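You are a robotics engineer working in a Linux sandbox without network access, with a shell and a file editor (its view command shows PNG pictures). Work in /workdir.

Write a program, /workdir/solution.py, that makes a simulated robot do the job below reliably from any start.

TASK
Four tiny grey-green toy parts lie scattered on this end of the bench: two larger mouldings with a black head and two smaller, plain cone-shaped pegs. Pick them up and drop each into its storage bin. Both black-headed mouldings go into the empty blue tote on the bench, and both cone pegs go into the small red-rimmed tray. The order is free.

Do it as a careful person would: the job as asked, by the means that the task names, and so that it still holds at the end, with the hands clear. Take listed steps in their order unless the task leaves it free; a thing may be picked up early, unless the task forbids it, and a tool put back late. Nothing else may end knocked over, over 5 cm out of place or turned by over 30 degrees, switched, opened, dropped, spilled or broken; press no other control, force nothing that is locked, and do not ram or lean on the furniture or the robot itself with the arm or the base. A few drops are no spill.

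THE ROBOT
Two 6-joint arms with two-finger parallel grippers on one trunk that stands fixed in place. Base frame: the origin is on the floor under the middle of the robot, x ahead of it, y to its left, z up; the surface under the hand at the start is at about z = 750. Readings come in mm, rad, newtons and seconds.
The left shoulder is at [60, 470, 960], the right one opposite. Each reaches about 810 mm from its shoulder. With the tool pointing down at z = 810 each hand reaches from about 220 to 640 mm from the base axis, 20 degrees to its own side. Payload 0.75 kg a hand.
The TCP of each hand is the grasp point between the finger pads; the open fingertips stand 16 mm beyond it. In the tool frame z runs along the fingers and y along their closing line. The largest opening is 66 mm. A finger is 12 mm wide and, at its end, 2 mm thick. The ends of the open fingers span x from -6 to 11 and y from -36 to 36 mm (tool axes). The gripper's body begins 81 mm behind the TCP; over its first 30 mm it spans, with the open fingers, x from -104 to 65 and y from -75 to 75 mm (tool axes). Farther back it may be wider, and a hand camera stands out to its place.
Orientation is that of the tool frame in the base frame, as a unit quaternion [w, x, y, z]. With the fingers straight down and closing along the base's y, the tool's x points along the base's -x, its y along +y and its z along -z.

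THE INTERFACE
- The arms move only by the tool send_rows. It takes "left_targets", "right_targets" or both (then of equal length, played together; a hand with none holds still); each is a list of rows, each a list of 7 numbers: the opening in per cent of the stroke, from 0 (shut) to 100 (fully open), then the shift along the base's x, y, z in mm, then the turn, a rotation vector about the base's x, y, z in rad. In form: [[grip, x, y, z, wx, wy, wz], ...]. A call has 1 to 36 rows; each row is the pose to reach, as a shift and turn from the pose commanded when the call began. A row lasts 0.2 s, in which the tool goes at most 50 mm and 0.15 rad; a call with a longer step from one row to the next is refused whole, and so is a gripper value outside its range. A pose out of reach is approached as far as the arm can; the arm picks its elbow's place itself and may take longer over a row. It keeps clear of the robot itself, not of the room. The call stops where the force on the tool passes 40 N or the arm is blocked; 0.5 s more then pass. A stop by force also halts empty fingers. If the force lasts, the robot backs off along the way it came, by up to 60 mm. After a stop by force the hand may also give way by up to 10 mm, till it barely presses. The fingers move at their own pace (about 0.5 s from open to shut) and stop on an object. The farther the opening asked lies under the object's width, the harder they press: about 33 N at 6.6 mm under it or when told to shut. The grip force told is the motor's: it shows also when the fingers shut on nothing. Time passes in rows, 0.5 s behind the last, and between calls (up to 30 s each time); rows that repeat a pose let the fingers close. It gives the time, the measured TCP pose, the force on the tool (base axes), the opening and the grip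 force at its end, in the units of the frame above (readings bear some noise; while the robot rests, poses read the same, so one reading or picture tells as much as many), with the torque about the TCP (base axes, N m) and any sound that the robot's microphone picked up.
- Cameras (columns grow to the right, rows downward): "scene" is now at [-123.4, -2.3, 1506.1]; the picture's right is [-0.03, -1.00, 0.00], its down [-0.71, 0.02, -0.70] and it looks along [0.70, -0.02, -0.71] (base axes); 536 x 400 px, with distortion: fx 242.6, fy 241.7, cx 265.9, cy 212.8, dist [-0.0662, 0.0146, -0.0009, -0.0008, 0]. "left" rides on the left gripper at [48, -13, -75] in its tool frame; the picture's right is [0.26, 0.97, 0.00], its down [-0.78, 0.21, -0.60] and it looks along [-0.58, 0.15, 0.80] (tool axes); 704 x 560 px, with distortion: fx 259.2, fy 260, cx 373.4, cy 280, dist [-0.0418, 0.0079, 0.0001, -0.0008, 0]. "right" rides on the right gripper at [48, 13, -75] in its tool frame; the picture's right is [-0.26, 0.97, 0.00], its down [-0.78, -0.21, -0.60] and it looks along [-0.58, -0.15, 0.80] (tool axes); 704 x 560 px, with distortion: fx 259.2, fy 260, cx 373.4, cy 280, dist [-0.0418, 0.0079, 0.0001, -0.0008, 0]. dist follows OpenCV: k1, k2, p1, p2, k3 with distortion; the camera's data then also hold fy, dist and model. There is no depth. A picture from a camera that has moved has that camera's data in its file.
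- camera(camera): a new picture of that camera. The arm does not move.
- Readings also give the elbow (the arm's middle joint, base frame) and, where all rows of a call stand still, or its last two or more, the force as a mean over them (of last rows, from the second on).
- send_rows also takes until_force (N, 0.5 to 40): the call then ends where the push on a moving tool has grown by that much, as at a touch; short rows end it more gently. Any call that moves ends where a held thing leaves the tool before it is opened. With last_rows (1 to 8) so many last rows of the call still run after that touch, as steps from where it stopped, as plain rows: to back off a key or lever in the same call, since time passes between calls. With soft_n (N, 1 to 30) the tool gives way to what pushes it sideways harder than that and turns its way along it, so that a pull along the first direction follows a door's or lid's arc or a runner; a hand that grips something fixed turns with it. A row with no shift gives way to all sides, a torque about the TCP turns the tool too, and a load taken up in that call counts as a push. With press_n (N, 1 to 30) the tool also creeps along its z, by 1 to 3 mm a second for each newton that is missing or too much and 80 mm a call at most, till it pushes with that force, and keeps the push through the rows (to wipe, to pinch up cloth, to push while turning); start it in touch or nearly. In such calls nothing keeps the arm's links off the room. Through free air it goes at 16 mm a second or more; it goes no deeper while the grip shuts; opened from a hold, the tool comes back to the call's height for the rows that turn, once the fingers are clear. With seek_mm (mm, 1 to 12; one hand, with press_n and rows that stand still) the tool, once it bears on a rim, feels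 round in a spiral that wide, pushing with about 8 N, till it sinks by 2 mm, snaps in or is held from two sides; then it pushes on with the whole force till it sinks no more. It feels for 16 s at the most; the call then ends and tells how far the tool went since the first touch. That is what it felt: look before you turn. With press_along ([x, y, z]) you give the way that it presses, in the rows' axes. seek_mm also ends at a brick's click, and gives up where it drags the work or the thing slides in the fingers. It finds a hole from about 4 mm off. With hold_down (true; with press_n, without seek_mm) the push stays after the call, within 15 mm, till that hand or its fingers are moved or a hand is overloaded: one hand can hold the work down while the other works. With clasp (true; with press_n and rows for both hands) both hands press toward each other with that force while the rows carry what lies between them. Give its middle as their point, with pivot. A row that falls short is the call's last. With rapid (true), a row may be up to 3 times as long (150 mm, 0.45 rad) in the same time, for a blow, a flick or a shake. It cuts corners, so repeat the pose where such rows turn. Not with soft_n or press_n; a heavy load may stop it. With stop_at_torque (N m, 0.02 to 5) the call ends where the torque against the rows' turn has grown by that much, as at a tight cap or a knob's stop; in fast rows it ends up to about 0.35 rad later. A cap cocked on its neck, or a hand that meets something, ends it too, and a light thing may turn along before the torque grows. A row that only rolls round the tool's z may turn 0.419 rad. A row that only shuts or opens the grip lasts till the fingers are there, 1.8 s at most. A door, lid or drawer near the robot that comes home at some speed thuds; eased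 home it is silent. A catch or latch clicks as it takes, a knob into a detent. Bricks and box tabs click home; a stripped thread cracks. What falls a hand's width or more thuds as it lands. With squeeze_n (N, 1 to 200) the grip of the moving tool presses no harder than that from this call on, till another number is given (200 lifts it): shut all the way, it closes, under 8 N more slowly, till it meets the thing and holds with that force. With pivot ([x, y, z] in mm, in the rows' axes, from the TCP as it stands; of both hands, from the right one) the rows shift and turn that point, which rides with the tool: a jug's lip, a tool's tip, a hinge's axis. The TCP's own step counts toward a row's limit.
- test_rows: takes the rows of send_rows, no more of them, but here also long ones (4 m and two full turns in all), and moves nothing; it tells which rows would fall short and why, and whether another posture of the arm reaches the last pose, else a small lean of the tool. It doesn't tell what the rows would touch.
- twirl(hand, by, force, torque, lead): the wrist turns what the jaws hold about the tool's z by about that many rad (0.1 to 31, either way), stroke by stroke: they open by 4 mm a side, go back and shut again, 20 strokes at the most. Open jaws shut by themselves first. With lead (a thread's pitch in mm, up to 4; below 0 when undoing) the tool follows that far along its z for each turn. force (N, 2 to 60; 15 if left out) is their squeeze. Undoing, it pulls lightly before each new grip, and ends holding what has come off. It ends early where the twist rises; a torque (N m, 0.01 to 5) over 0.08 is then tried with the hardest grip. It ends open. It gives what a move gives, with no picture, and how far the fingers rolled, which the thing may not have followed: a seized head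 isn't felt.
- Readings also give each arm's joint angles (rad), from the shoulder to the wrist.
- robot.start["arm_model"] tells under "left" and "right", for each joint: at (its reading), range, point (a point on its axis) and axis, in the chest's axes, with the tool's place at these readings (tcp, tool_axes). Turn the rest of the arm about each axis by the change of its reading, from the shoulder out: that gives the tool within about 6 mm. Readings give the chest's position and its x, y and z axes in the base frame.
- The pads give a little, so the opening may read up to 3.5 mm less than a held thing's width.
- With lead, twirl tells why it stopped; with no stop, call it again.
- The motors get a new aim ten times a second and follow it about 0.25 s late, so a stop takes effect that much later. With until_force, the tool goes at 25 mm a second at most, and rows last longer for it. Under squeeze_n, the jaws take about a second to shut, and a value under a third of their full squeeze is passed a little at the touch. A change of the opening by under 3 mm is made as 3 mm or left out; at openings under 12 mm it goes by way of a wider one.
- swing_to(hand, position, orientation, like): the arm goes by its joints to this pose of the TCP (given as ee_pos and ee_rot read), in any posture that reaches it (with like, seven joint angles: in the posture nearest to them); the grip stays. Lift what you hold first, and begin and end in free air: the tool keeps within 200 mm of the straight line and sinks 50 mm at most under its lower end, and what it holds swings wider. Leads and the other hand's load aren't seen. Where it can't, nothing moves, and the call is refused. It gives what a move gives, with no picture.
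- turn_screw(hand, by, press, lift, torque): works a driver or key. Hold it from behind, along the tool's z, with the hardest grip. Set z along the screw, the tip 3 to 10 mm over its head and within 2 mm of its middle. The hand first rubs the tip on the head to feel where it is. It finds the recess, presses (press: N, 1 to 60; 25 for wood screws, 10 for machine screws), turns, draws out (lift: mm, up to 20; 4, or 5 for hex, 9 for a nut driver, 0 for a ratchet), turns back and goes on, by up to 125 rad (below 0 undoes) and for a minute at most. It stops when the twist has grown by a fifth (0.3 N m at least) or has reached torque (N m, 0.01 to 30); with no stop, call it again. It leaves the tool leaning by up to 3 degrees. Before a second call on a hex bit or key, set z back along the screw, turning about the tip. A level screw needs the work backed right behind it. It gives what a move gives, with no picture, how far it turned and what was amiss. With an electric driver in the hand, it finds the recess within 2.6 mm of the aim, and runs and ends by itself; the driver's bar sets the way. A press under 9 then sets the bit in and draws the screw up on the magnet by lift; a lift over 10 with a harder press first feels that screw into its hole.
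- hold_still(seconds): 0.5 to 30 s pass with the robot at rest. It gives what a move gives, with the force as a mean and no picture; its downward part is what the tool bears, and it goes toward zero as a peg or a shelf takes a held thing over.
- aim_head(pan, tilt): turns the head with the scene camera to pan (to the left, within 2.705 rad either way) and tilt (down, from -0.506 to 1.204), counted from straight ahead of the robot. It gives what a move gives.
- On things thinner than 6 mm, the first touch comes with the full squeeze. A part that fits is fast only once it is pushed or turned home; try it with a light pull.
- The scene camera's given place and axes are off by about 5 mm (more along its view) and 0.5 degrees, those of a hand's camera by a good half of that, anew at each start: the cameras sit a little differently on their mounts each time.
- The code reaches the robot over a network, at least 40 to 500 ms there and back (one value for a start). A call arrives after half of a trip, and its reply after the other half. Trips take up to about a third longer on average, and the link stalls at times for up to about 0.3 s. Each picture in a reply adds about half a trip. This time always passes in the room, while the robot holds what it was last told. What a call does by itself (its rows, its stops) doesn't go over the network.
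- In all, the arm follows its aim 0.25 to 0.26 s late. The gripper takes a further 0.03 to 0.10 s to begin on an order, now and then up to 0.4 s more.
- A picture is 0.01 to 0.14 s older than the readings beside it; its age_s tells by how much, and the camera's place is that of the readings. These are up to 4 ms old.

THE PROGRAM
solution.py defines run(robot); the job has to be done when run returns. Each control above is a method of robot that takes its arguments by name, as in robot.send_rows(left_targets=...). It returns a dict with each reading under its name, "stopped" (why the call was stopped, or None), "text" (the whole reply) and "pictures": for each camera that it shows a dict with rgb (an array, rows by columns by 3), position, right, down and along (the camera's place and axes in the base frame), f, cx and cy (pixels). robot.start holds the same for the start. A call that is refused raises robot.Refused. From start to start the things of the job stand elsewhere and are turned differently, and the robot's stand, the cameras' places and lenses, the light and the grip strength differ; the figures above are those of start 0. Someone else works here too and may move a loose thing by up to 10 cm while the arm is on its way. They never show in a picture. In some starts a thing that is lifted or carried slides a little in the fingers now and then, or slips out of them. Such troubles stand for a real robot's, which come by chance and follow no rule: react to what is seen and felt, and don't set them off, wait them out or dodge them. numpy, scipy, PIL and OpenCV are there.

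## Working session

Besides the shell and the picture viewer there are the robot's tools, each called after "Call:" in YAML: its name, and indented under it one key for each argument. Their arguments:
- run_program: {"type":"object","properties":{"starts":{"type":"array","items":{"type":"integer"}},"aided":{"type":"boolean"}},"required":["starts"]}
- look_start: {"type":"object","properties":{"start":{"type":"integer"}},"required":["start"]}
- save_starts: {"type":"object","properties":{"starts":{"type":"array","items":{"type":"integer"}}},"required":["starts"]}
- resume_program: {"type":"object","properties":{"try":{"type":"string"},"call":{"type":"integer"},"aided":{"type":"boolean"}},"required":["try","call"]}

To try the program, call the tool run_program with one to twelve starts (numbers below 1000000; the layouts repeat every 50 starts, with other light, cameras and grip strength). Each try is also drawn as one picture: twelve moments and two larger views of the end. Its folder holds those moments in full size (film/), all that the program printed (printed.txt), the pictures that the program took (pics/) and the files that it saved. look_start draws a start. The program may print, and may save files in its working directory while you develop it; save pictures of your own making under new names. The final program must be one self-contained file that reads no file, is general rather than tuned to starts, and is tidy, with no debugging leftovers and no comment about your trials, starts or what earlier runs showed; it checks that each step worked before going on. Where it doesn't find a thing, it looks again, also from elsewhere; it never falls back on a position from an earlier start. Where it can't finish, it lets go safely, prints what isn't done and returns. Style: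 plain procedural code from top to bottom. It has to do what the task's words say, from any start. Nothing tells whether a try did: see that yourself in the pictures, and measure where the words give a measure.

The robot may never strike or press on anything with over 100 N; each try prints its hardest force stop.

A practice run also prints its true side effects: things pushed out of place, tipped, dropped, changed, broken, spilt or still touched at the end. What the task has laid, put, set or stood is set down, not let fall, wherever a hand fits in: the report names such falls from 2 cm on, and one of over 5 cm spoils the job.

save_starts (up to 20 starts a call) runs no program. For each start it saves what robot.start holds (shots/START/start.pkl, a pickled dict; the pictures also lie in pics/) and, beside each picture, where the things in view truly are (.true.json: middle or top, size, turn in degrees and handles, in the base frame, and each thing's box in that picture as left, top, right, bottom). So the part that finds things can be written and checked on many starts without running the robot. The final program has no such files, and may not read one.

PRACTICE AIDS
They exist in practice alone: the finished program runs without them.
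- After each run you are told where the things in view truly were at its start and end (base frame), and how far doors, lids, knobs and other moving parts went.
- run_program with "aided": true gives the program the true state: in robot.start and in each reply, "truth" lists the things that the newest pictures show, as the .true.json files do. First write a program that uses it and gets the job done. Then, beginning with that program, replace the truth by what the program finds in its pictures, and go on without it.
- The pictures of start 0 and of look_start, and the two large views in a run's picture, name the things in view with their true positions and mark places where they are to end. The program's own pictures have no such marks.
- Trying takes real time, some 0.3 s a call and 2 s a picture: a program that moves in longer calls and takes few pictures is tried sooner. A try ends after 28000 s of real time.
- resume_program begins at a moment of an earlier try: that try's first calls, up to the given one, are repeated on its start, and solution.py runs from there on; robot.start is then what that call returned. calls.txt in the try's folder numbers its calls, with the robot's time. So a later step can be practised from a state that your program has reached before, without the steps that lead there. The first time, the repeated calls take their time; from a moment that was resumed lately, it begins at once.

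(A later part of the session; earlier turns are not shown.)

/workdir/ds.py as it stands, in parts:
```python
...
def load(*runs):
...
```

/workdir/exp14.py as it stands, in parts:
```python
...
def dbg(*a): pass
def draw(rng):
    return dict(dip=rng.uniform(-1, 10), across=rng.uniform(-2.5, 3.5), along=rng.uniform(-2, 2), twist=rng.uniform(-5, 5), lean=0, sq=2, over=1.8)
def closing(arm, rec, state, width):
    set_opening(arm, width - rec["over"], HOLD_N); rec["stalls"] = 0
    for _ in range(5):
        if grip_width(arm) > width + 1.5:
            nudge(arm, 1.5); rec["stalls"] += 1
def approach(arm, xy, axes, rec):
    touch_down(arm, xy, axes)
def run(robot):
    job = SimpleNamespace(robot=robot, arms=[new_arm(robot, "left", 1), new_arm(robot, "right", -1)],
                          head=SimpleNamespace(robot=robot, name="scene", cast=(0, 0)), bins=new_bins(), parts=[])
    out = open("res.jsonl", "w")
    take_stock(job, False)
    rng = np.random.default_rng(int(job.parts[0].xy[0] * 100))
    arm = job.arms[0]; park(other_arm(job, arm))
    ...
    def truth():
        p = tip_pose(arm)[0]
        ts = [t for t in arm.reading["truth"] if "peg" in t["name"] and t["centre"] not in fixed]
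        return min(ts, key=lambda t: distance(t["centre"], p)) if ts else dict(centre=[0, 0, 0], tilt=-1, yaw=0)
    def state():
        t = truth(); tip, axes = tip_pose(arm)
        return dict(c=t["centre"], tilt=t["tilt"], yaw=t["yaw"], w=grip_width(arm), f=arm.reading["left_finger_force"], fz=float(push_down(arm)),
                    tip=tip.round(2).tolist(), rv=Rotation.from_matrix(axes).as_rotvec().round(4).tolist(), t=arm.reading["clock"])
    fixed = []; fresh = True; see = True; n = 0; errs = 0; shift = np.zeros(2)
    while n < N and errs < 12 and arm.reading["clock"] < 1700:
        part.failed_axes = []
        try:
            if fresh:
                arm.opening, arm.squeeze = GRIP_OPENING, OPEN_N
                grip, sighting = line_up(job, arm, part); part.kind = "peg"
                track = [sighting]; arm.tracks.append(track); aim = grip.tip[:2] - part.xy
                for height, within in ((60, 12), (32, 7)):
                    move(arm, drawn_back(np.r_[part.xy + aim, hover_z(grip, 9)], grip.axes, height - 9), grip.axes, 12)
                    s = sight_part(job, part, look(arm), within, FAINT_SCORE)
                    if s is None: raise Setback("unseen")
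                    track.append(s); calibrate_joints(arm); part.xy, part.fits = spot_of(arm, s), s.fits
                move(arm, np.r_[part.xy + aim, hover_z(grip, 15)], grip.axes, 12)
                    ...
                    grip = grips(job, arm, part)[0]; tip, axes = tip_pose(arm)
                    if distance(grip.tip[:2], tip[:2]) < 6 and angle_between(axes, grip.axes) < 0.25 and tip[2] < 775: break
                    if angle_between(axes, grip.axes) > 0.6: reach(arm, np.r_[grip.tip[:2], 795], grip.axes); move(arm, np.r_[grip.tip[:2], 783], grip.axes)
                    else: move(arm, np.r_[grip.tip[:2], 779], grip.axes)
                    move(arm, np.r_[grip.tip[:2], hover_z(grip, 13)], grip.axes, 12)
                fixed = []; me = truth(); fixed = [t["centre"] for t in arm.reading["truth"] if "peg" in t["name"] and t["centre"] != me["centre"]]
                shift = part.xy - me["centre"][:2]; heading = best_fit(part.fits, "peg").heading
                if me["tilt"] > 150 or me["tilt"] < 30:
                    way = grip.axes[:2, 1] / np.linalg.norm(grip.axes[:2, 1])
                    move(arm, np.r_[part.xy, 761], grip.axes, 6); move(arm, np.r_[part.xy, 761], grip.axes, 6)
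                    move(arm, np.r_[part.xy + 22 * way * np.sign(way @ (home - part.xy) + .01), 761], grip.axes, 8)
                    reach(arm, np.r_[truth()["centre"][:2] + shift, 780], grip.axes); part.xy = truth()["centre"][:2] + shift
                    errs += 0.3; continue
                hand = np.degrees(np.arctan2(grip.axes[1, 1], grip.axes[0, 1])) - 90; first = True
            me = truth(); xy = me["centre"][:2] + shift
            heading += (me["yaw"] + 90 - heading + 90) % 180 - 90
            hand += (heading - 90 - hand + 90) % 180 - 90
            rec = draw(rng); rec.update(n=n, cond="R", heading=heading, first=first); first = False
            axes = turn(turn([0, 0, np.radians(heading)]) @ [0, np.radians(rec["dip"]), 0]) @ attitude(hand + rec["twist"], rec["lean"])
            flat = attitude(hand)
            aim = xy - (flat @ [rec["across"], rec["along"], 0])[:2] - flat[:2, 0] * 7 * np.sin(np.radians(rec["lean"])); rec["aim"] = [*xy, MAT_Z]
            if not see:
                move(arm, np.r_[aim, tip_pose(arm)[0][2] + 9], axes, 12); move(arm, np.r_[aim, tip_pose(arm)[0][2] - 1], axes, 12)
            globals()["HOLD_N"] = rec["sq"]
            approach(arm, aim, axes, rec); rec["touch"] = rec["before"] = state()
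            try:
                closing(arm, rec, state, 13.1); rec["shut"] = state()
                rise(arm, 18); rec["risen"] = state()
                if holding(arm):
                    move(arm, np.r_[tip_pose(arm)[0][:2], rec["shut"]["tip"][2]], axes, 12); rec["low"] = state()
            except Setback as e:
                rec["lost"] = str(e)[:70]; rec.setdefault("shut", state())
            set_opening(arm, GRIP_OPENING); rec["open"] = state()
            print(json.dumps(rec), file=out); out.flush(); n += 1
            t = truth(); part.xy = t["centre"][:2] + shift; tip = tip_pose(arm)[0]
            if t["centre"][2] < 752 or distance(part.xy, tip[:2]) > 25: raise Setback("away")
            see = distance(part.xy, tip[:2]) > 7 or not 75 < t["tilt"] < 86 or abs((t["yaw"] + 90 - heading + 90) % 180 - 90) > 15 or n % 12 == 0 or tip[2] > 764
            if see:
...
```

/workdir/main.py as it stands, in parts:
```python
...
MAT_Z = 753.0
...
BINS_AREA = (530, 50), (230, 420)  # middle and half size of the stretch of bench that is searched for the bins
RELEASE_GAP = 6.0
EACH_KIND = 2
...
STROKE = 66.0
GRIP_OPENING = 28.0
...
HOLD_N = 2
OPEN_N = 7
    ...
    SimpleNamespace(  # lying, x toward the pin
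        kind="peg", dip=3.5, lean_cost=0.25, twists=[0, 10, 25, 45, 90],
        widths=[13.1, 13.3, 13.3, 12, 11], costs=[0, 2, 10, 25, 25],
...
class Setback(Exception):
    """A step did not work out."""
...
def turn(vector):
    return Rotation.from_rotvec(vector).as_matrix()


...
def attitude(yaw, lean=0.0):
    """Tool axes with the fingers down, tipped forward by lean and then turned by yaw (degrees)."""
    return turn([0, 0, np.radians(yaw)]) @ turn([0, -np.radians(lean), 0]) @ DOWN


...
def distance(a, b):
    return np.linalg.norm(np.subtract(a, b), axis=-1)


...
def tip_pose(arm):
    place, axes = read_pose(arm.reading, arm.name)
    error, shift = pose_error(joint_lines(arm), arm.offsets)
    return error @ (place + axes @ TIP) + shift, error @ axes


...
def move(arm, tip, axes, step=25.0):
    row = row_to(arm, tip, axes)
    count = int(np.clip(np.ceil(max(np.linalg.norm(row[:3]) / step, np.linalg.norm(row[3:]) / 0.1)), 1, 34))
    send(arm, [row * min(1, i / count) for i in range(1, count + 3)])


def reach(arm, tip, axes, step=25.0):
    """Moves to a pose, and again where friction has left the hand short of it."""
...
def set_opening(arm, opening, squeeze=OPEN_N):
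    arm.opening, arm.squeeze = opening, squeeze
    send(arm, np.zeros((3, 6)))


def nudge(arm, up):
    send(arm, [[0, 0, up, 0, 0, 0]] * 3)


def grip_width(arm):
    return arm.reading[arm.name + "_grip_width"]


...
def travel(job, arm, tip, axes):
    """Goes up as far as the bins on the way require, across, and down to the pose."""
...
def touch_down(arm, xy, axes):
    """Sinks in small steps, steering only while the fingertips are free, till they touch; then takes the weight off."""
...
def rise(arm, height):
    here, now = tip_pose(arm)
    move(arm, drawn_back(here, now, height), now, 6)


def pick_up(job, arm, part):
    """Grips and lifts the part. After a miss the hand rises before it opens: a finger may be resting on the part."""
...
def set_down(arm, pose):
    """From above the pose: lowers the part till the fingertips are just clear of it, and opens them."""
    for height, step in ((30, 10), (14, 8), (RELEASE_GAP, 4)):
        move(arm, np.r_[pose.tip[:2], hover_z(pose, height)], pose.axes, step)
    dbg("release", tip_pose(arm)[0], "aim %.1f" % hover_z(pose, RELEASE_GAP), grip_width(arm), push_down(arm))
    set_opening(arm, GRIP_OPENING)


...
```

```bash
cd /workdir && for s in 107 56 137; do echo == $s; grep -E "bin tray|FETCH|end |release|grip " runs/026_start$s/trace.txt | cut -c1-110; done 2>&1 | head -120
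```

```text
== 107
  3    bin tray [544.8 163.   -0.1] from [503.5 160.2   0. ] wrong 0.00 n 222
 11    bin tray [555.8 169.2   0.2] from [544.8 163.   -0.1] wrong 0.00 n 686
 21    bin tray [550.1 162.   -0. ] from [555.8 169.2   0.2] wrong 0.01 n 139
 21    arm left grip 0.1 end 4.4
 22 FETCH peg [364.  210.7] left
 26    bin tray [547.5 163.5  -0.5] from [550.1 162.   -0. ] wrong 0.00 n 127
 26    bin tray [553.7 162.   -0.2] from [550.1 162.   -0. ] wrong 0.00 n 160
 27 grip [363.9 210.9 753. ] [-20.    0.   -3.5] cost 0.0 room 42
 49 end [560.2 170.3 756. ] [-14. -16.   0.] cost 4.4 room 20
 54    bin tray [547.5 163.5  -0.5] from [553.7 162.   -0.2] wrong 0.00 n 209
 54    bin tray [556.7 170.3  -0.5] from [553.7 162.   -0.2] wrong 0.00 n 735
 57 release [558.9 169.4 763. ] aim 763.5 12.8 5.46
 61    arm left grip 0.3 end 3.8
 61    arm right grip 16.2 no end
 61 FETCH peg [379.7 136.3] left
 66    bin tray [547.9 165.4  -0.9] from [556.7 170.3  -0.5] wrong 0.00 n 139
 66    bin tray [558.7 170.3  -0.3] from [556.7 170.3  -0.5] wrong 0.00 n 399
 67 grip [382.7 136.1 753. ] [-90.    0.   -3.5] cost 0.0 room 23
 90 end [571.5 128.8 756. ] [-31. -24.   0.] cost 6.0 room 17
 95    bin tray [548.  165.4  -0.6] from [558.7 170.3  -0.3] wrong 0.00 n 216
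 95    bin tray [559.1 168.7   0.3] from [558.7 170.3  -0.3] wrong 0.00 n 510
 98 release [568.9 129.2 759.6] aim 764.2 13.1 5.06
102    arm left grip 8.8 no end
102    arm right grip 1.8 end 7.3
106 FETCH moulding [442.4 -94. ] right
110    bin tray [544.2 164.6   0.2] from [559.1 168.7   0.3] wrong 0.00 n 213
110    bin tray [546.1 163.1  -0.3] from [559.1 168.7   0.3] wrong 0.05 n 188
111 grip [445.7 -95.7 753. ] [  0. -15.   0.] cost 2.0 room 21
139 end [ 625.2 -170.3  756. ] [ -2.6 -32.    0. ] cost 7.3 room 17
144    bin tray [541.7 163.5  -0.7] from [546.1 163.1  -0.3] wrong 0.00 n 215
147 release [ 623.3 -170.4  762.9] aim 764.9 17.0 5.07
151    arm left grip 5.6 no end
151    arm right grip 0.2 end 7.8
151 FETCH moulding [ 387.2 -124.8] right
159    bin tray [541.7 163.4  -0.7] from [546.1 163.1  -0.3] wrong 0.00 n 213
160 grip [ 387.3 -125.1  753. ] [45.  0.  0.] cost 0.0 room 28
184 end [ 555.  -200.8  772. ] [-2.5 -8.   0. ] cost 8.5 room 18
189    bin tray [541.6 163.5  -0.7] from [546.1 163.1  -0.3] wrong 0.00 n 217
192 release [ 554.4 -200.1  777.8] aim 778.8 12.6 3.64
200    bin tray [541.7 163.4  -0.5] from [498.8 163.2   0. ] wrong 0.00 n 217
211    bin tray [550.9 169.6  -0.9] from [541.7 163.4  -0.5] wrong 0.00 n 689
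225    bin tray [546.6 157.2  -1.1] from [550.9 169.6  -0.9] wrong 0.01 n 199
== 56
  3    bin tray [553.4 162.6   0. ] from [509.  175.1   0. ] wrong 0.00 n 249
 11    bin tray [548.2 164.4   0.5] from [553.4 162.6   0. ] wrong 0.00 n 673
 21    bin tray [549.3 167.    0.5] from [548.2 164.4   0.5] wrong 0.00 n 132
 21    arm left grip 0.1 end 4.4
 23 FETCH peg [353.9 205.5] left
 27    bin tray [551.  163.7   0.5] from [549.3 167.    0.5] wrong 0.00 n 170
 27    bin tray [546.4 167.    0.6] from [549.3 167.    0.5] wrong 0.00 n 151
 28 grip [353.9 206.1 753. ] [-20.    0.   -3.5] cost 0.0 room 42
 52 end [552.8 175.3 756. ] [  4.1 -16.    0. ] cost 4.4 room 22
 57    bin tray [551.  163.2   0.6] from [546.4 167.    0.6] wrong 0.00 n 246
 57    bin tray [546.7 166.2   0.7] from [546.4 167.    0.6] wrong 0.00 n 1048
 60 release [552.3 175.3 762.5] aim 763.5 13.2 5.37
 64    arm left grip 0.3 end 3.6
 64    arm right grip 14.3 no end
 64 FETCH peg [370.3 131.5] left
 69    bin tray [550.6 163.1   0.5] from [546.7 166.2   0.7] wrong 0.00 n 161
 69    bin tray [547.2 166.2   0.8] from [546.7 166.2   0.7] wrong 0.00 n 480
 70 grip [369.2 132.  753. ] [-90.    0.   -3.5] cost 0.0 room 25
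 94    bin tray [550.9 163.    0.7] from [547.2 166.2   0.8] wrong 0.00 n 174
 94    bin tray [546.1 166.4   0.8] from [547.2 166.2   0.8] wrong 0.00 n 499
 95 grip [368.7 131.7 753. ] [-90.    0.   -3.5] cost 1.5 room 25
121 end [559.5 141.8 756. ] [  4. -24.   0.] cost 5.0 room 21
126    bin tray [550.6 163.2   0.7] from [546.1 166.4   0.8] wrong 0.00 n 239
126    bin tray [545.5 165.6   0.8] from [546.1 166.4   0.8] wrong 0.00 n 888
129 release [559.6 140.4 761.4] aim 764.2 13.1 3.67
133    arm left grip 2.6 no end
133    arm right grip 1.8 end 6.9
137 FETCH moulding [404.7 -29.4] right
142    bin tray [546.9 166.4   0.5] from [545.5 165.6   0.8] wrong 0.00 n 262
143 grip [407.2 -27.9 753. ] [100.  -8.  -0.] cost 1.6 room 18
167 end [ 622.9 -170.4  756. ] [ -2.4 -32.   -0. ] cost 7.1 room 17
172    bin tray [547.2 166.4   0.5] from [545.5 165.6   0.8] wrong 0.00 n 261
173 end [ 616.1 -161.9  756. ] [ -1.4 -32.    0. ] cost 4.5 room 16
176    bin tray [547.3 166.4   0.5] from [545.5 165.6   0.8] wrong 0.00 n 264
179 release [ 616.4 -163.3  765.4] aim 764.9 12.6 5.65
183    arm left grip 5.6 no end
183    arm right grip 0.2 end 8.0
183 FETCH moulding [ 337.7 -155.5] right
189    bin tray [547.3 166.4   0.5] from [545.5 165.6   0.8] wrong 0.00 n 261
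190 grip [ 336.1 -152.9  753. ] [-40.   0.   0.] cost 0.0 room 28
212 end [ 547.8 -189.8  772. ] [-1.4 -8.  -0. ] cost 8.5 room 18
217    bin tray [546.7 166.4   0.6] from [545.5 165.6   0.8] wrong 0.00 n 260
220 release [ 546.  -190.   777.1] aim 778.8 12.6 2.67
228    bin tray [548.3 167.3  -0.1] from [504.2 171.2   0. ] wrong 0.00 n 263
239    bin tray [538.4 171.   -0.1] from [548.3 167.3  -0.1] wrong 0.00 n 698
252    bin tray [537.2 168.3  -0.2] from [538.4 171.   -0.1] wrong 0.00 n 171
== 137
  3    bin tray [551.8 166.9   0. ] from [507.6 176.1   0. ] wrong 0.00 n 203
 13    bin tray [549.1 166.2   0.9] from [551.8 166.9   0. ] wrong 0.00 n 722
 23    bin tray [552.9 161.6   1.2] from [549.1 166.2   0.9] wrong 0.00 n 87
 23    arm left grip 0.1 end 4.5
 25 FETCH peg [356.3 205.8] left
 29    bin tray [551.6 165.6   1. ] from [552.9 161.6   1.2] wrong 0.00 n 115
 29    bin tray [549.6 161.5   1.6] from [552.9 161.6   1.2] wrong 0.00 n 161
 30 grip [356.9 205.8 753. ] [-20.    0.   -3.5] cost 0.0 room 42
 52 end [555.8 170.  756. ] [-14.2 -16.    0. ] cost 4.6 room 19
 57    bin tray [550.7 166.6   1.2] from [549.6 161.5   1.6] wrong 0.00 n 217
 57    bin tray [550.4 168.8   1.2] from [549.6 161.5   1.6] wrong 0.00 n 719
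 60 release [553.  171.3 761. ] aim 763.5 12.9 4.18
 64    arm left grip 0.3 end 5.3
 64    arm right grip 8.0 no end
 64 FETCH peg [368.9 131. ] left
 69    bin tray [549.3 170.9   0.7] from [550.4 168.8   1.2] wrong 0.00 n 130
 69    bin tray [550.  168.7   1.4] from [550.4 168.8   1.2] wrong 0.00 n 497
 70 grip [375.  132.1 753. ] [-90.    0.   -3.5] cost 0.0 room 37
 94 end [564.  127.6 756. ] [-13.6 -24.   -0. ] cost 6.2 room 17
 99    bin tray [547.7 170.5   0.9] from [550.  168.7   1.4] wrong 0.00 n 208
 99    bin tray [548.7 169.2   1.5] from [550.  168.7   1.4] wrong 0.00 n 510
102 release [562.2 128.6 762.1] aim 764.2 13.2 5.08
106    arm left grip 6.4 no end
106    arm right grip 0.1 end 8.1
110 FETCH moulding [ 392.5 -113. ] right
115    bin tray [547.5 170.9   1. ] from [548.7 169.2   1.5] wrong 0.00 n 208
115    bin tray [547.6 161.4   1.6] from [548.7 169.2   1.5] wrong 0.00 n 193
116 grip [ 392.2 -113.3  753. ] [-15.   0.   0.] cost 0.0 room 28
140 end [ 627.7 -178.3  756. ] [ -3.3 -32.    0. ] cost 7.2 room 17
```

```bash
cd /workdir && cat > cl6.py <<'EOF'
import sys; from census import *
cache={}
G=collections.defaultdict(list)
for r in rows:
    if r['run'] not in cache: cache={r['run']:pickle.load(open(r['run']+'/log.pkl','rb'))}
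    L=cache[r['run']]; i=r['i']
    G[(r['sq'],round(r['tg']/3)*3)].append((L[i][2]['clock']-L[i-1][2]['clock'],r['f'],r['w'],r['out'],len(L[i][1][[k for k in L[i][1] if 'targets' in k][0]]),r['d']))
for k in sorted(G):
    g=G[k]; h=[x for x in g if x[3] in('held','overturned')]
    print(k,len(g),'rows',set(x[4] for x in g),'dur',np.percentile([x[0] for x in g],[10,50,90]),'f',np.percentile([x[1] for x in h],[0,10,50,90,100]) if h else '','d>15:',sum(x[5]>15 for x in g),collections.Counter(x[3] for x in g))
EOF
python3 cl6.py runs/01[0-8]*
```

```text
Traceback (most recent call last):
  File "/workdir/cl6.py", line 7, in <module>
    G[(r['sq'],round(r['tg']/3)*3)].append((L[i][2]['clock']-L[i-1][2]['clock'],r['f'],r['w'],r['out'],len(L[i][1][[k for k in L[i][1] if 'targets' in k][0]]),r['d']))
                                                             ~~~~~~~~~^^^^^^^^^
KeyError: 'clock'
```

```bash
cd /workdir && sed -i "s/L\[i-1\]\[2\]\['clock'\]/L[i-1][2].get('clock',L[i-2][2].get('clock',0))/" cl6.py && python3 cl6.py runs/01[0-8]*
```

```text
(1, 0) 9 rows {3} dur [3.2 3.9 6.5] f [1.6 2.  3.1 3.4 3.4] d>15: 0 Counter({'stall': 4, 'held': 2, 'overturned': 2, 'other': 1})
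(1, 3) 1 rows {3} dur [2.7 2.7 2.7] f [13.8 13.8 13.8 13.8 13.8] d>15: 0 Counter({'held': 1})
(1, 6) 27 rows {3} dur [2.5 3.2 6.3] f [ 1.5  1.9  3.4  3.8 19.8] d>15: 1 Counter({'held': 10, 'overturned': 5, 'stall': 5, 'other': 5, 'upright': 2})
(1.4, 6) 16 rows {3} dur [2.5 3.1 4.6] f [ 1.3  1.8  3.5 12.7 18. ] d>15: 0 Counter({'held': 7, 'overturned': 5, 'other': 3, 'stall': 1})
(2, 0) 9 rows {3} dur [2.9 3.4 6.5] f [2.4 2.6 3.  4.4 4.6] d>15: 0 Counter({'overturned': 4, 'stall': 2, 'upright': 2, 'held': 1})
(2, 6) 89 rows {3} dur [2.5 2.7 3.1] f [ 1.1  1.6  4.  14.6 29. ] d>15: 2 Counter({'held': 44, 'other': 34, 'overturned': 7, 'upright': 2, 'jump': 2})
(2, 9) 47 rows {3} dur [2.5 2.7 3.2] f [ 1.   1.2  2.4 11.8 19.7] d>15: 3 Counter({'other': 25, 'held': 18, 'stall': 2, 'jump': 2})
(2, 12) 118 rows {3} dur [1.4 2.  3. ] f [1.  2.2 3.7 4.2 4.7] d>15: 3 Counter({'held': 84, 'overturned': 18, 'other': 8, 'upright': 6, 'jump': 1, 'tunnel': 1})
(3, 0) 10 rows {3} dur [3.  3.5 3.8] f [2.9 3.  3.2 4.4 4.6] d>15: 1 Counter({'overturned': 4, 'upright': 3, 'held': 2, 'other': 1})
(4.5, 0) 10 rows {3} dur [2.9 3.4 4.4] f [3.5 3.7 4.2 4.7 4.8] d>15: 1 Counter({'overturned': 3, 'upright': 3, 'other': 2, 'held': 1, 'stall': 1})
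(7, 0) 16 rows {3} dur [2.7 3.5 4.3] f [ 4.8  5.8  8.1 10.1 22.6] d>15: 3 Counter({'overturned': 6, 'held': 4, 'upright': 3, 'jump': 2, 'other': 1})
```

```bash
cd /workdir && python3 - <<'EOF'
s=open('exp14.py').read()
s=s.replace('N = 55','N = 200')
s=s[:s.index('def draw')]+'''def draw(rng):
    return dict(dip=4, across=rng.uniform(-1, 2), along=rng.uniform(-1, 1), twist=rng.uniform(-3, 3), lean=0, sq=2, over=1.8, mode=str(rng.choice(["P", "Q", "S"])))
def closing(arm, rec, state, width):
    if rec["mode"] == "S":
        arm.squeeze = HOLD_N; arm.opening = width - rec["over"]
        rows = [[100 * o / STROKE, 0, 0, 0, 0, 0, 0] for o in [*np.linspace(20, arm.opening, 14), arm.opening, arm.opening]]
        arm.reading = arm.robot.send_rows(left_targets=rows, squeeze_n=HOLD_N)
        if arm.reading["stopped"]: raise Setback(arm.reading["stopped"])
    else:
        set_opening(arm, 0 if rec["mode"] == "Q" else width - rec["over"], HOLD_N)
    rec["stalls"] = 0
    for _ in range(5):
        if grip_width(arm) > width + 1.5:
            nudge(arm, 1.5); rec["stalls"] += 1
'''+s[s.index('def approach'):]
a=s.index('                    way = grip.axes[:2, 1]'); b=s.index('                    errs += 0.3; continue')
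s=s[:a]+'''                    touch_down(arm, grip.tip[:2], grip.axes); set_opening(arm, 3.3, HOLD_N); rise(arm, 18)
                    spot = part.xy + (home - part.xy) * min(1, 15 / distance(home, part.xy))
                    tipped = turn(grip.axes[:, 0] * 0.5 * np.sign(grip.axes[1, 1])) @ grip.axes
                    move(arm, np.r_[spot, 770], tipped); move(arm, np.r_[spot, 767], tipped); set_opening(arm, GRIP_OPENING)
                    move(arm, np.r_[spot, 785], tipped); part.xy = truth()["centre"][:2] + shift
                    reach(arm, np.r_[part.xy, 780], grip.axes)
'''+s[b:]
s=s.replace("errs += 0.3; continue","errs += 0.1; continue").replace("errs < 12","errs < 30").replace('< 1700','< 1650')
s=s.replace('rec.update(n=n, cond="R"','rec.update(n=n, cond=rec["mode"]')
s=s.replace('''                    move(arm, np.r_[tip_pose(arm)[0][:2], rec["shut"]["tip"][2]], axes, 12); rec["low"] = state()''','''                    here = tip_pose(arm)[0]; here[:2] += (home - here[:2]) * min(1, 3 / distance(home, here[:2]))
                    move(arm, np.r_[here[:2], rec["shut"]["tip"][2] + 1], axes, 12); rec["low"] = state()''')
s=s.replace('''            if fresh:
''','''            if distance(part.xy, home) > 55 and part.xy[0] > home[0]:
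                arm.opening, arm.squeeze = GRIP_OPENING, OPEN_N; globals()["HOLD_N"] = 2
                pick_up(job, arm, part); end = SimpleNamespace(tip=np.r_[home, MAT_Z], axes=attitude(-20))
                travel(job, arm, end.tip + [0, 0, 40], end.axes); set_down(arm, end); part.xy = home.copy(); fresh = True
            if fresh:
''')
open('exp15.py','w').write(s)
m=open('main.py').read()
m=m.replace("RELEASE_GAP = 6.0","RELEASE_GAP = 8.0").replace('kind="peg", dip=3.5','kind="peg", dip=4')
open('main.py','w').write(m)
EOF
cat main.py exp15.py > solution.py; python3 -m py_compile solution.py
```

```text
(no output)
```

Call:
run_program:
  starts: [82,135,117,66,129,126,120,72,107,56,137,54]
  aided: true

```text
start 82: the program did not end by itself; ended at 966 s after 756 calls; force stops 0; side effects: none; picture: runs/028_start82/film.png
truly, at the start (base frame, mm): black-headed moulding middle [286.0, 34.0, 757.0], turned 21.0 degrees; empty blue tote middle [526.0, -79.0, 786.0], turned -90.0 degrees; black-headed moulding middle [295.0, -61.0, 757.0], turned -91.0 degrees; cone peg middle [323.0, 180.0, 755.0], turned -90.0 degrees; small red tray middle [501.0, 212.0, 763.0], turned -90.0 degrees; cone peg middle [308.0, 254.0, 755.0], turned -20.0 degrees; red stop button of the right fume booth middle [458.0, 548.0, 985.0], slid to -0.0 (shut 0.0, open 4.0); green start button of the right fume booth middle [458.0, 554.0, 898.0], slid to -0.0 (shut 0.0, open 4.0); fan speed knob of the right fume booth middle [455.0, 548.0, 820.0], turned to 0.0 degrees (shut 0.0, open 120.0)
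truly, at the end (base frame, mm): empty blue tote middle [526.0, -79.0, 786.0], turned -90.0 degrees; black-headed moulding middle [295.0, -61.0, 757.0], turned -91.0 degrees; cone peg middle [330.0, 311.0, 755.0], turned -1.0 degrees; small red tray middle [501.0, 212.0, 763.0], turned -90.0 degrees; fan speed knob of the right fume booth middle [455.0, 548.0, 820.0], turned to 0.0 degrees (shut 0.0, open 120.0); red stop button of the right fume booth middle [458.0, 548.0, 985.0], slid to -0.0 (shut 0.0, open 4.0); steel paint mask with 4 windows middle [425.0, 710.0, 759.0], turned -90.0 degrees
truly, parts that move: red stop button of the right fume booth slides from 0 (shut) to 4 (open) mm: -0 at the start, -0 to -0 on the way, -0 at the end; green start button of the right fume booth slides from 0 (shut) to 4 (open) mm: -0 at the start, -0 to -0 on the way, -0 at the end; fan speed knob of the right fume booth turns from 0 (shut) to 120 (open) degrees: 0 at the start, 0 to 0 on the way, 0 at the end
restock 8 stopped in row 4 (left hand): the held thing left  2
restock 16 away 1

start 135: the program ran to its end; ended at 1711 s after 1098 calls; force stops 3, the hardest at 40 N; side effects: pick rod was pushed out of place; picture: runs/028_start135/film.png
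truly, at the start (base frame, mm): black-headed moulding middle [319.0, 43.0, 757.0], turned 20.0 degrees; empty blue tote middle [476.0, -79.0, 786.0], turned -90.0 degrees; black-headed moulding middle [295.0, -102.0, 757.0], turned 121.0 degrees; cone peg middle [273.0, 180.0, 755.0], turned -90.0 degrees; small red tray middle [451.0, 212.0, 763.0], turned -90.0 degrees; cone peg middle [258.0, 254.0, 755.0], turned -20.0 degrees; red stop button of the right fume booth middle [408.0, 548.0, 985.0], slid to -0.0 (shut 0.0, open 4.0); green start button of the right fume booth middle [408.0, 554.0, 898.0], slid to -0.0 (shut 0.0, open 4.0)
truly, at the end (base frame, mm): empty blue tote middle [476.0, -79.0, 786.0], turned -90.0 degrees; black-headed moulding middle [295.0, -102.0, 757.0], turned 121.0 degrees; small red tray middle [451.0, 212.0, 763.0], turned -90.0 degrees; fan speed knob of the right fume booth middle [405.0, 548.0, 820.0], turned to 0.0 degrees (shut 0.0, open 120.0); steel paint mask with 4 windows middle [375.0, 710.0, 759.0], turned -90.0 degrees
truly, parts that move: red stop button of the right fume booth slides from 0 (shut) to 4 (open) mm: -0 at the start, -0 to -0 on the way, -0 at the end; green start button of the right fume booth slides from 0 (shut) to 4 (open) mm: -0 at the start, -0 to -0 on the way, -0 at the end; fan speed knob of the right fume booth turns from 0 (shut) to 120 (open) degrees: 0 at the start, 0 to 0 on the way, 0 at the end
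restock 7 away 2
restock 19 unseen 2
restock 19 stopped in row 8 (left hand): the held thing left  2
restock 23 unseen 3
restock 23 unseen 1
restock 23 unseen 1
restock 23 unseen 1

start 117: the program ran to its end; ended at 1667 s after 1188 calls; force stops 1, the hardest at 40 N; side effects: none; picture: runs/028_start117/film.png
truly, at the start (base frame, mm): black-headed moulding middle [323.0, 93.0, 757.0], turned 58.0 degrees; empty blue tote middle [526.0, -29.0, 786.0], turned -90.0 degrees; black-headed moulding middle [379.0, -1.0, 757.0], turned -8.0 degrees; cone peg middle [323.0, 230.0, 755.0], turned -90.0 degrees; small red tray middle [501.0, 263.0, 763.0], turned -90.0 degrees; cone peg middle [308.0, 304.0, 755.0], turned -20.0 degrees; red stop button of the right fume booth middle [458.0, 598.0, 985.0], slid to -0.0 (shut 0.0, open 4.0); green start button of the right fume booth middle [458.0, 604.0, 898.0], slid to -0.0 (shut 0.0, open 4.0); fan speed knob of the right fume booth middle [455.0, 598.0, 820.0], turned to 0.0 degrees (shut 0.0, open 120.0); steel paint mask with 4 windows middle [425.0, 760.0, 759.0], turned -90.0 degrees
truly, at the end (base frame, mm): empty blue tote middle [526.0, -29.0, 786.0], turned -90.0 degrees; black-headed moulding middle [379.0, -1.0, 757.0], turned -8.0 degrees; cone peg middle [313.0, 261.0, 755.0], turned -178.0 degrees; small red tray middle [501.0, 263.0, 763.0], turned -90.0 degrees; fan speed knob of the right fume booth middle [455.0, 598.0, 820.0], turned to 0.0 degrees (shut 0.0, open 120.0)
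truly, parts that move: red stop button of the right fume booth slides from 0 (shut) to 4 (open) mm: -0 at the start, -0 to -0 on the way, -0 at the end; green start button of the right fume booth slides from 0 (shut) to 4 (open) mm: -0 at the start, -0 to -0 on the way, -0 at the end; fan speed knob of the right fume booth turns from 0 (shut) to 120 (open) degrees: 0 at the start, 0 to 0 on the way, 0 at the end
restock 9 away 1

start 66: the program ran to its end; ended at 868 s after 619 calls; force stops 0; side effects: none; picture: runs/028_start66/film.png
truly, at the start (base frame, mm): black-headed moulding middle [402.0, 84.0, 757.0], turned 43.0 degrees; empty blue tote middle [576.0, -79.0, 786.0], turned -90.0 degrees; black-headed moulding middle [354.0, -66.0, 757.0], turned 45.0 degrees; cone peg middle [373.0, 180.0, 755.0], turned -90.0 degrees; small red tray middle [551.0, 212.0, 763.0], turned -90.0 degrees; cone peg middle [358.0, 254.0, 755.0], turned -20.0 degrees; red stop button of the right fume booth middle [508.0, 548.0, 985.0], slid to -0.0 (shut 0.0, open 4.0); green start button of the right fume booth middle [508.0, 554.0, 898.0], slid to -0.0 (shut 0.0, open 4.0); fan speed knob of the right fume booth middle [505.0, 548.0, 820.0], turned to 0.0 degrees (shut 0.0, open 120.0)
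truly, at the end (base frame, mm): empty blue tote middle [576.0, -79.0, 786.0], turned -90.0 degrees; black-headed moulding middle [354.0, -66.0, 757.0], turned 45.0 degrees; small red tray middle [551.0, 212.0, 763.0], turned -90.0 degrees; green start button of the right fume booth middle [508.0, 554.0, 898.0], slid to -0.0 (shut 0.0, open 4.0)
truly, parts that move: red stop button of the right fume booth slides from 0 (shut) to 4 (open) mm: -0 at the start, -0 to -0 on the way, -0 at the end; green start button of the right fume booth slides from 0 (shut) to 4 (open) mm: -0 at the start, -0 to -0 on the way, -0 at the end; fan speed knob of the right fume booth turns from 0 (shut) to 120 (open) degrees: 0 at the start, 0 to 0 on the way, 0 at the end
restock 1 away 1
restock 7 stopped in row 4 (left hand): the held thing left  1
restock 16 away 0

start 129: the program ran to its end; ended at 1691 s after 1227 calls; force stops 4, the hardest at 40 N; side effects: none; picture: runs/028_start129/film.png
truly, at the start (base frame, mm): black-headed moulding middle [362.0, -94.0, 757.0], turned 139.0 degrees; empty blue tote middle [526.0, -79.0, 786.0], turned -90.0 degrees; black-headed moulding middle [266.0, -99.0, 757.0], turned -10.0 degrees; cone peg middle [323.0, 180.0, 755.0], turned -90.0 degrees; small red tray middle [501.0, 212.0, 763.0], turned -90.0 degrees; cone peg middle [308.0, 254.0, 755.0], turned -20.0 degrees; red stop button of the right fume booth middle [458.0, 548.0, 985.0], slid to -0.0 (shut 0.0, open 4.0); green start button of the right fume booth middle [458.0, 554.0, 898.0], slid to -0.0 (shut 0.0, open 4.0); fan speed knob of the right fume booth middle [455.0, 548.0, 820.0], turned to 0.0 degrees (shut 0.0, open 120.0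)
truly, at the end (base frame, mm): black-headed moulding middle [362.0, -94.0, 757.0], turned 139.0 degrees; empty blue tote middle [526.0, -79.0, 786.0], turned -90.0 degrees; black-headed moulding middle [266.0, -99.0, 757.0], turned -10.0 degrees; small red tray middle [501.0, 212.0, 763.0], turned -90.0 degrees; fan speed knob of the right fume booth middle [455.0, 548.0, 820.0], turned to 0.0 degrees (shut 0.0, open 120.0); steel paint mask with 4 windows middle [425.0, 710.0, 759.0], turned -90.0 degrees
truly, parts that move: red stop button of the right fume booth slides from 0 (shut) to 4 (open) mm: -0 at the start, -0 to -0 on the way, -0 at the end; green start button of the right fume booth slides from 0 (shut) to 4 (open) mm: -0 at the start, -0 to -0 on the way, -0 at the end; fan speed knob of the right fume booth turns from 0 (shut) to 120 (open) degrees: 0 at the start, 0 to 0 on the way, 0 at the end
restock 16 stopped in row 1 (left hand): the force on the too 2
restock 33 stopped in row 3 (left hand): the force on the too 2
restock 33 stopped in row 6 (left hand): the held thing left  2
restock 33 stopped in row 3 (left hand): the force on the too 2
restock 33 stopped in row 1 (left hand): the held thing left  2

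start 126: the program ran to its end; ended at 1749 s after 1109 calls; force stops 4, the hardest at 40 N; side effects: none; picture: runs/028_start126/film.png
truly, at the start (base frame, mm): black-headed moulding middle [413.0, -69.0, 757.0], turned 119.0 degrees; empty blue tote middle [576.0, -79.0, 786.0], turned -90.0 degrees; black-headed moulding middle [327.0, -77.0, 757.0], turned 118.0 degrees; cone peg middle [373.0, 180.0, 755.0], turned -90.0 degrees; small red tray middle [551.0, 212.0, 763.0], turned -90.0 degrees; cone peg middle [358.0, 254.0, 755.0], turned -20.0 degrees; red stop button of the right fume booth middle [508.0, 548.0, 985.0], slid to -0.0 (shut 0.0, open 4.0)
truly, at the end (base frame, mm): black-headed moulding middle [413.0, -69.0, 757.0], turned 119.0 degrees; empty blue tote middle [576.0, -79.0, 786.0], turned -90.0 degrees; black-headed moulding middle [327.0, -77.0, 757.0], turned 118.0 degrees; small red tray middle [555.0, 211.0, 763.0], turned -90.0 degrees; cone peg middle [379.0, 284.0, 755.0], turned 159.0 degrees; fan speed knob of the right fume booth middle [505.0, 548.0, 820.0], turned to 0.0 degrees (shut 0.0, open 120.0); green start button of the right fume booth middle [508.0, 554.0, 898.0], slid to -0.0 (shut 0.0, open 4.0); red stop button of the right fume booth middle [508.0, 548.0, 985.0], slid to -0.0 (shut 0.0, open 4.0); steel paint mask with 4 windows middle [475.0, 710.0, 759.0], turned -90.0 degrees
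truly, parts that move: red stop button of the right fume booth slides from 0 (shut) to 4 (open) mm: -0 at the start, -0 to -0 on the way, -0 at the end; green start button of the right fume booth slides from 0 (shut) to 4 (open) mm: -0 at the start, -0 to -0 on the way, -0 at the end; fan speed knob of the right fume booth turns from 0 (shut) to 120 (open) degrees: 0 at the start, 0 to 0 on the way, 0 at the end
restock 3 away 2
restock 18 stopped in row 3 (left hand): the force on the too 2
restock 18 unseen 1
restock 18 stopped in row 6 (left hand): the force on the too 1
restock 18 stopped in row 2 (left hand): the held thing left  1

start 120: the program crashed; ended at 1602 s after 1100 calls; force stops 3, the hardest at 40 N; side effects: none; picture: runs/028_start120/film.png
truly, at the start (base frame, mm): black-headed moulding middle [347.0, -126.0, 757.0], turned 95.0 degrees; empty blue tote middle [476.0, -79.0, 786.0], turned -90.0 degrees; black-headed moulding middle [296.0, 16.0, 757.0], turned 113.0 degrees; cone peg middle [273.0, 180.0, 755.0], turned -90.0 degrees; small red tray middle [451.0, 212.0, 763.0], turned -90.0 degrees; cone peg middle [258.0, 254.0, 755.0], turned -20.0 degrees; red stop button of the right fume booth middle [408.0, 548.0, 985.0], slid to -0.0 (shut 0.0, open 4.0); green start button of the right fume booth middle [408.0, 554.0, 898.0], slid to -0.0 (shut 0.0, open 4.0); fan speed knob of the right fume booth middle [405.0, 548.0, 820.0], turned to 0.0 degrees (shut 0.0, open 120.0)
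truly, at the end (base frame, mm): black-headed moulding middle [347.0, -126.0, 757.0], turned 95.0 degrees; empty blue tote middle [476.0, -79.0, 786.0], turned -90.0 degrees; black-headed moulding middle [296.0, 16.0, 757.0], turned 113.0 degrees; cone peg middle [202.0, 255.0, 755.0], turned 101.0 degrees; small red tray middle [451.0, 212.0, 763.0], turned -90.0 degrees; green start button of the right fume booth middle [408.0, 554.0, 898.0], slid to -0.0 (shut 0.0, open 4.0); red stop button of the right fume booth middle [408.0, 548.0, 985.0], slid to -0.0 (shut 0.0, open 4.0)
truly, parts that move: red stop button of the right fume booth slides from 0 (shut) to 4 (open) mm: -0 at the start, -0 to -0 on the way, -0 at the end; green start button of the right fume booth slides from 0 (shut) to 4 (open) mm: -0 at the start, -0 to -0 on the way, -0 at the end; fan speed knob of the right fume booth turns from 0 (shut) to 120 (open) degrees: 0 at the start, 0 to 0 on the way, 0 at the end
restock 7 away 1
Traceback (most recent call last):
  File "solution.py", line 1097, in run
    if t["centre"][2] < 752 or distance(part.xy, tip[:2]) > 25: raise Setback("away")
                                                                ^^^^^^^^^^^^^^^^^^^^^
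<run_path>.Setback: away

During handling of the above exception, another exception occurred:

Traceback (most recent call last):
  File "solution.py", line 1104, in run
    travel(job, arm, np.r_[home + [40, -40], 930], attitude(0))
    ~~~~~~^^^^^^^^^^^^^^^^^^^^^^^^^^^^^^^^^^^^^^^^^^^^^^^^^^^^^
  File "solution.py", line 629, in travel
    reach(arm, drawn_back(here, now, safe_z - here[2]), now, 12)
    ~~~~~^^^^^^^^^^^^^^^^^^^^^^^^^^^^^^^^^^^^^^^^^^^^^^^^^^^^^^^
  File "solution.py", line 176, in reach
    move(arm, tip, axes, step)
    ~~~~^^^^^^^^^^^^^^^^^^^^^^
  File "solution.py", line 170, in move
    send(arm, [row * min(1, i / count) for i in range(1, count + 3)])
    ~~~~^^^^^^^^^^^^^^^^^^^^^^^^^^^^^^^^^^^^^^^^^^^^^^^^^^^^^^^^^^^^^
  File "solution.py", line 164, in send
    raise Setback(arm.reading["stopped"])
<run_path>.Setback: stopped in row 1 (left hand): the arm was blocked (arm near the robot's body); the commanded pose is now the measured one

start 72: the program ran to its end; ended at 1677 s after 1163 calls; force stops 1, the hardest at 40 N; side effects: none; picture: runs/028_start72/film.png
truly, at the start (base frame, mm): black-headed moulding middle [343.0, 135.0, 757.0], turned -127.0 degrees; empty blue tote middle [476.0, -29.0, 786.0], turned -90.0 degrees; black-headed moulding middle [335.0, 14.0, 757.0], turned -174.0 degrees; cone peg middle [273.0, 230.0, 755.0], turned -90.0 degrees; small red tray middle [451.0, 262.0, 763.0], turned -90.0 degrees; cone peg middle [258.0, 304.0, 755.0], turned -20.0 degrees; red stop button of the right fume booth middle [408.0, 598.0, 985.0], slid to -0.0 (shut 0.0, open 4.0); green start button of the right fume booth middle [408.0, 604.0, 898.0], slid to -0.0 (shut 0.0, open 4.0); fan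 speed knob of the right fume booth middle [405.0, 598.0, 820.0], turned to 0.0 degrees (shut 0.0, open 120.0); steel paint mask with 4 windows middle [375.0, 760.0, 759.0], turned -90.0 degrees
truly, at the end (base frame, mm): empty blue tote middle [476.0, -29.0, 786.0], turned -90.0 degrees; black-headed moulding middle [335.0, 14.0, 757.0], turned -174.0 degrees; cone peg middle [283.0, 300.0, 755.0], turned 109.0 degrees; small red tray middle [451.0, 262.0, 763.0], turned -90.0 degrees; cone peg middle [219.0, 233.0, 755.0], turned 157.0 degrees; fan speed knob of the right fume booth middle [405.0, 598.0, 820.0], turned to 0.0 degrees (shut 0.0, open 120.0); green start button of the right fume booth middle [408.0, 604.0, 898.0], slid to -0.0 (shut 0.0, open 4.0)
truly, parts that move: red stop button of the right fume booth slides from 0 (shut) to 4 (open) mm: -0 at the start, -0 to -0 on the way, -0 at the end; green start button of the right fume booth slides from 0 (shut) to 4 (open) mm: -0 at the start, -0 to -0 on the way, -0 at the end; fan speed knob of the right fume booth turns from 0 (shut) to 120 (open) degrees: 0 at the start, 0 to 0 on the way, 0 at the end
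restock 26 away 2

start 107: the program ran to its end; ended at 1046 s after 722 calls; force stops 3, the hardest at 40 N; side effects: none; picture: runs/028_start107/film.png
truly, at the start (base frame, mm): black-headed moulding middle [442.0, -90.0, 757.0], turned 97.0 degrees; empty blue tote middle [576.0, -129.0, 786.0], turned -90.0 degrees; black-headed moulding middle [386.0, -120.0, 757.0], turned -134.0 degrees; cone peg middle [373.0, 130.0, 755.0], turned -90.0 degrees; small red tray middle [551.0, 163.0, 763.0], turned -90.0 degrees; cone peg middle [358.0, 204.0, 755.0], turned -20.0 degrees; red stop button of the right fume booth middle [508.0, 498.0, 985.0], slid to -0.0 (shut 0.0, open 4.0); green start button of the right fume booth middle [508.0, 504.0, 898.0], slid to -0.0 (shut 0.0, open 4.0)
truly, at the end (base frame, mm): empty blue tote middle [576.0, -129.0, 786.0], turned -90.0 degrees; black-headed moulding middle [386.0, -120.0, 757.0], turned -134.0 degrees; small red tray middle [551.0, 163.0, 763.0], turned -90.0 degrees; cone peg middle [441.0, -265.0, 752.0], turned -83.0 degrees; fan speed knob of the right fume booth middle [505.0, 498.0, 820.0], turned to 0.0 degrees (shut 0.0, open 120.0); steel paint mask with 4 windows middle [475.0, 660.0, 759.0], turned -90.0 degrees
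truly, parts that move: red stop button of the right fume booth slides from 0 (shut) to 4 (open) mm: -0 at the start, -0 to -0 on the way, -0 at the end; green start button of the right fume booth slides from 0 (shut) to 4 (open) mm: -0 at the start, -0 to -0 on the way, -0 at the end; fan speed knob of the right fume booth turns from 0 (shut) to 120 (open) degrees: 0 at the start, 0 to 0 on the way, 0 at the end
restock 8 stopped in row 3 (left hand): the force on the too 1
restock 20 away 0

start 56: the program ran to its end; ended at 1683 s after 1094 calls; force stops 2, the hardest at 40 N; side effects: none; picture: runs/028_start56/film.png
truly, at the start (base frame, mm): black-headed moulding middle [405.0, -33.0, 757.0], turned -82.0 degrees; empty blue tote middle [576.0, -129.0, 786.0], turned -90.0 degrees; black-headed moulding middle [338.0, -157.0, 757.0], turned -42.0 degrees; cone peg middle [373.0, 130.0, 755.0], turned -90.0 degrees; small red tray middle [551.0, 163.0, 763.0], turned -90.0 degrees; cone peg middle [358.0, 204.0, 755.0], turned -20.0 degrees
truly, at the end (base frame, mm): black-headed moulding middle [405.0, -33.0, 757.0], turned -82.0 degrees; empty blue tote middle [576.0, -129.0, 786.0], turned -90.0 degrees; black-headed moulding middle [338.0, -157.0, 757.0], turned -42.0 degrees; cone peg middle [373.0, 130.0, 755.0], turned -90.0 degrees; small red tray middle [551.0, 163.0, 763.0], turned -90.0 degrees; cone peg middle [369.0, 199.0, 755.0], turned 10.0 degrees; fan speed knob of the right fume booth middle [505.0, 498.0, 820.0], turned to 0.0 degrees (shut 0.0, open 120.0); red stop button of the right fume booth middle [508.0, 498.0, 985.0], slid to -0.0 (shut 0.0, open 4.0)
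truly, parts that move: red stop button of the right fume booth slides from 0 (shut) to 4 (open) mm: -0 at the start, -0 to -0 on the way, -0 at the end; green start button of the right fume booth slides from 0 (shut) to 4 (open) mm: -0 at the start, -0 to -0 on the way, -0 at the end; fan speed knob of the right fume booth turns from 0 (shut) to 120 (open) degrees: 0 at the start, 0 to 0 on the way, 0 at the end

start 137: the program ran to its end; ended at 1364 s after 892 calls; force stops 3, the hardest at 40 N; side effects: none; picture: runs/028_start137/film.png
truly, at the start (base frame, mm): black-headed moulding middle [429.0, -147.0, 757.0], turned 72.0 degrees; empty blue tote middle [576.0, -129.0, 786.0], turned -90.0 degrees; black-headed moulding middle [389.0, -106.0, 757.0], turned 165.0 degrees; cone peg middle [373.0, 130.0, 755.0], turned -90.0 degrees; small red tray middle [551.0, 163.0, 763.0], turned -90.0 degrees; cone peg middle [358.0, 204.0, 755.0], turned -20.0 degrees; red stop button of the right fume booth middle [508.0, 498.0, 985.0], slid to -0.0 (shut 0.0, open 4.0); green start button of the right fume booth middle [508.0, 504.0, 898.0], slid to -0.0 (shut 0.0, open 4.0); fan speed knob of the right fume booth middle [505.0, 498.0, 820.0], turned to 0.0 degrees (shut 0.0, open 120.0)
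truly, at the end (base frame, mm): empty blue tote middle [576.0, -129.0, 786.0], turned -90.0 degrees; black-headed moulding middle [389.0, -106.0, 757.0], turned 165.0 degrees; small red tray middle [551.0, 163.0, 763.0], turned -90.0 degrees; fan speed knob of the right fume booth middle [505.0, 498.0, 820.0], turned to 0.0 degrees (shut 0.0, open 120.0); steel paint mask with 4 windows middle [475.0, 660.0, 759.0], turned -90.0 degrees
truly, parts that move: red stop button of the right fume booth slides from 0 (shut) to 4 (open) mm: -0 at the start, -0 to -0 on the way, -0 at the end; green start button of the right fume booth slides from 0 (shut) to 4 (open) mm: -0 at the start, -0 to -0 on the way, -0 at the end; fan speed knob of the right fume booth turns from 0 (shut) to 120 (open) degrees: 0 at the start, 0 to 0 on the way, 0 at the end
restock 25 away 1
restock 28 away 0

start 54: the program ran to its end; ended at 1669 s after 1092 calls; force stops 2, the hardest at 40 N; side effects: peg on the floor; peg was dropped, not set down; picture: runs/028_start54/film.png
truly, at the start (base frame, mm): black-headed moulding middle [334.0, -71.0, 757.0], turned 146.0 degrees; empty blue tote middle [576.0, -79.0, 786.0], turned -90.0 degrees; black-headed moulding middle [445.0, -64.0, 757.0], turned -3.0 degrees; cone peg middle [373.0, 180.0, 755.0], turned -90.0 degrees; small red tray middle [551.0, 212.0, 763.0], turned -90.0 degrees; cone peg middle [358.0, 254.0, 755.0], turned -20.0 degrees; red stop button of the right fume booth middle [508.0, 548.0, 985.0], slid to -0.0 (shut 0.0, open 4.0)
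truly, at the end (base frame, mm): black-headed moulding middle [334.0, -71.0, 757.0], turned 146.0 degrees; empty blue tote middle [576.0, -79.0, 786.0], turned -90.0 degrees; cone peg middle [348.0, 227.0, 755.0], turned -31.0 degrees; small red tray middle [551.0, 212.0, 763.0], turned -90.0 degrees; fan speed knob of the right fume booth middle [505.0, 548.0, 820.0], turned to 0.0 degrees (shut 0.0, open 120.0); red stop button of the right fume booth middle [508.0, 548.0, 985.0], slid to -0.0 (shut 0.0, open 4.0)
truly, parts that move: red stop button of the right fume booth slides from 0 (shut) to 4 (open) mm: -0 at the start, -0 to -0 on the way, -0 at the end; green start button of the right fume booth slides from 0 (shut) to 4 (open) mm: -0 at the start, -0 to -0 on the way, -0 at the end; fan speed knob of the right fume booth turns from 0 (shut) to 120 (open) degrees: 0 at the start, 0 to 0 on the way, 0 at the end
restock 25 away 1
```

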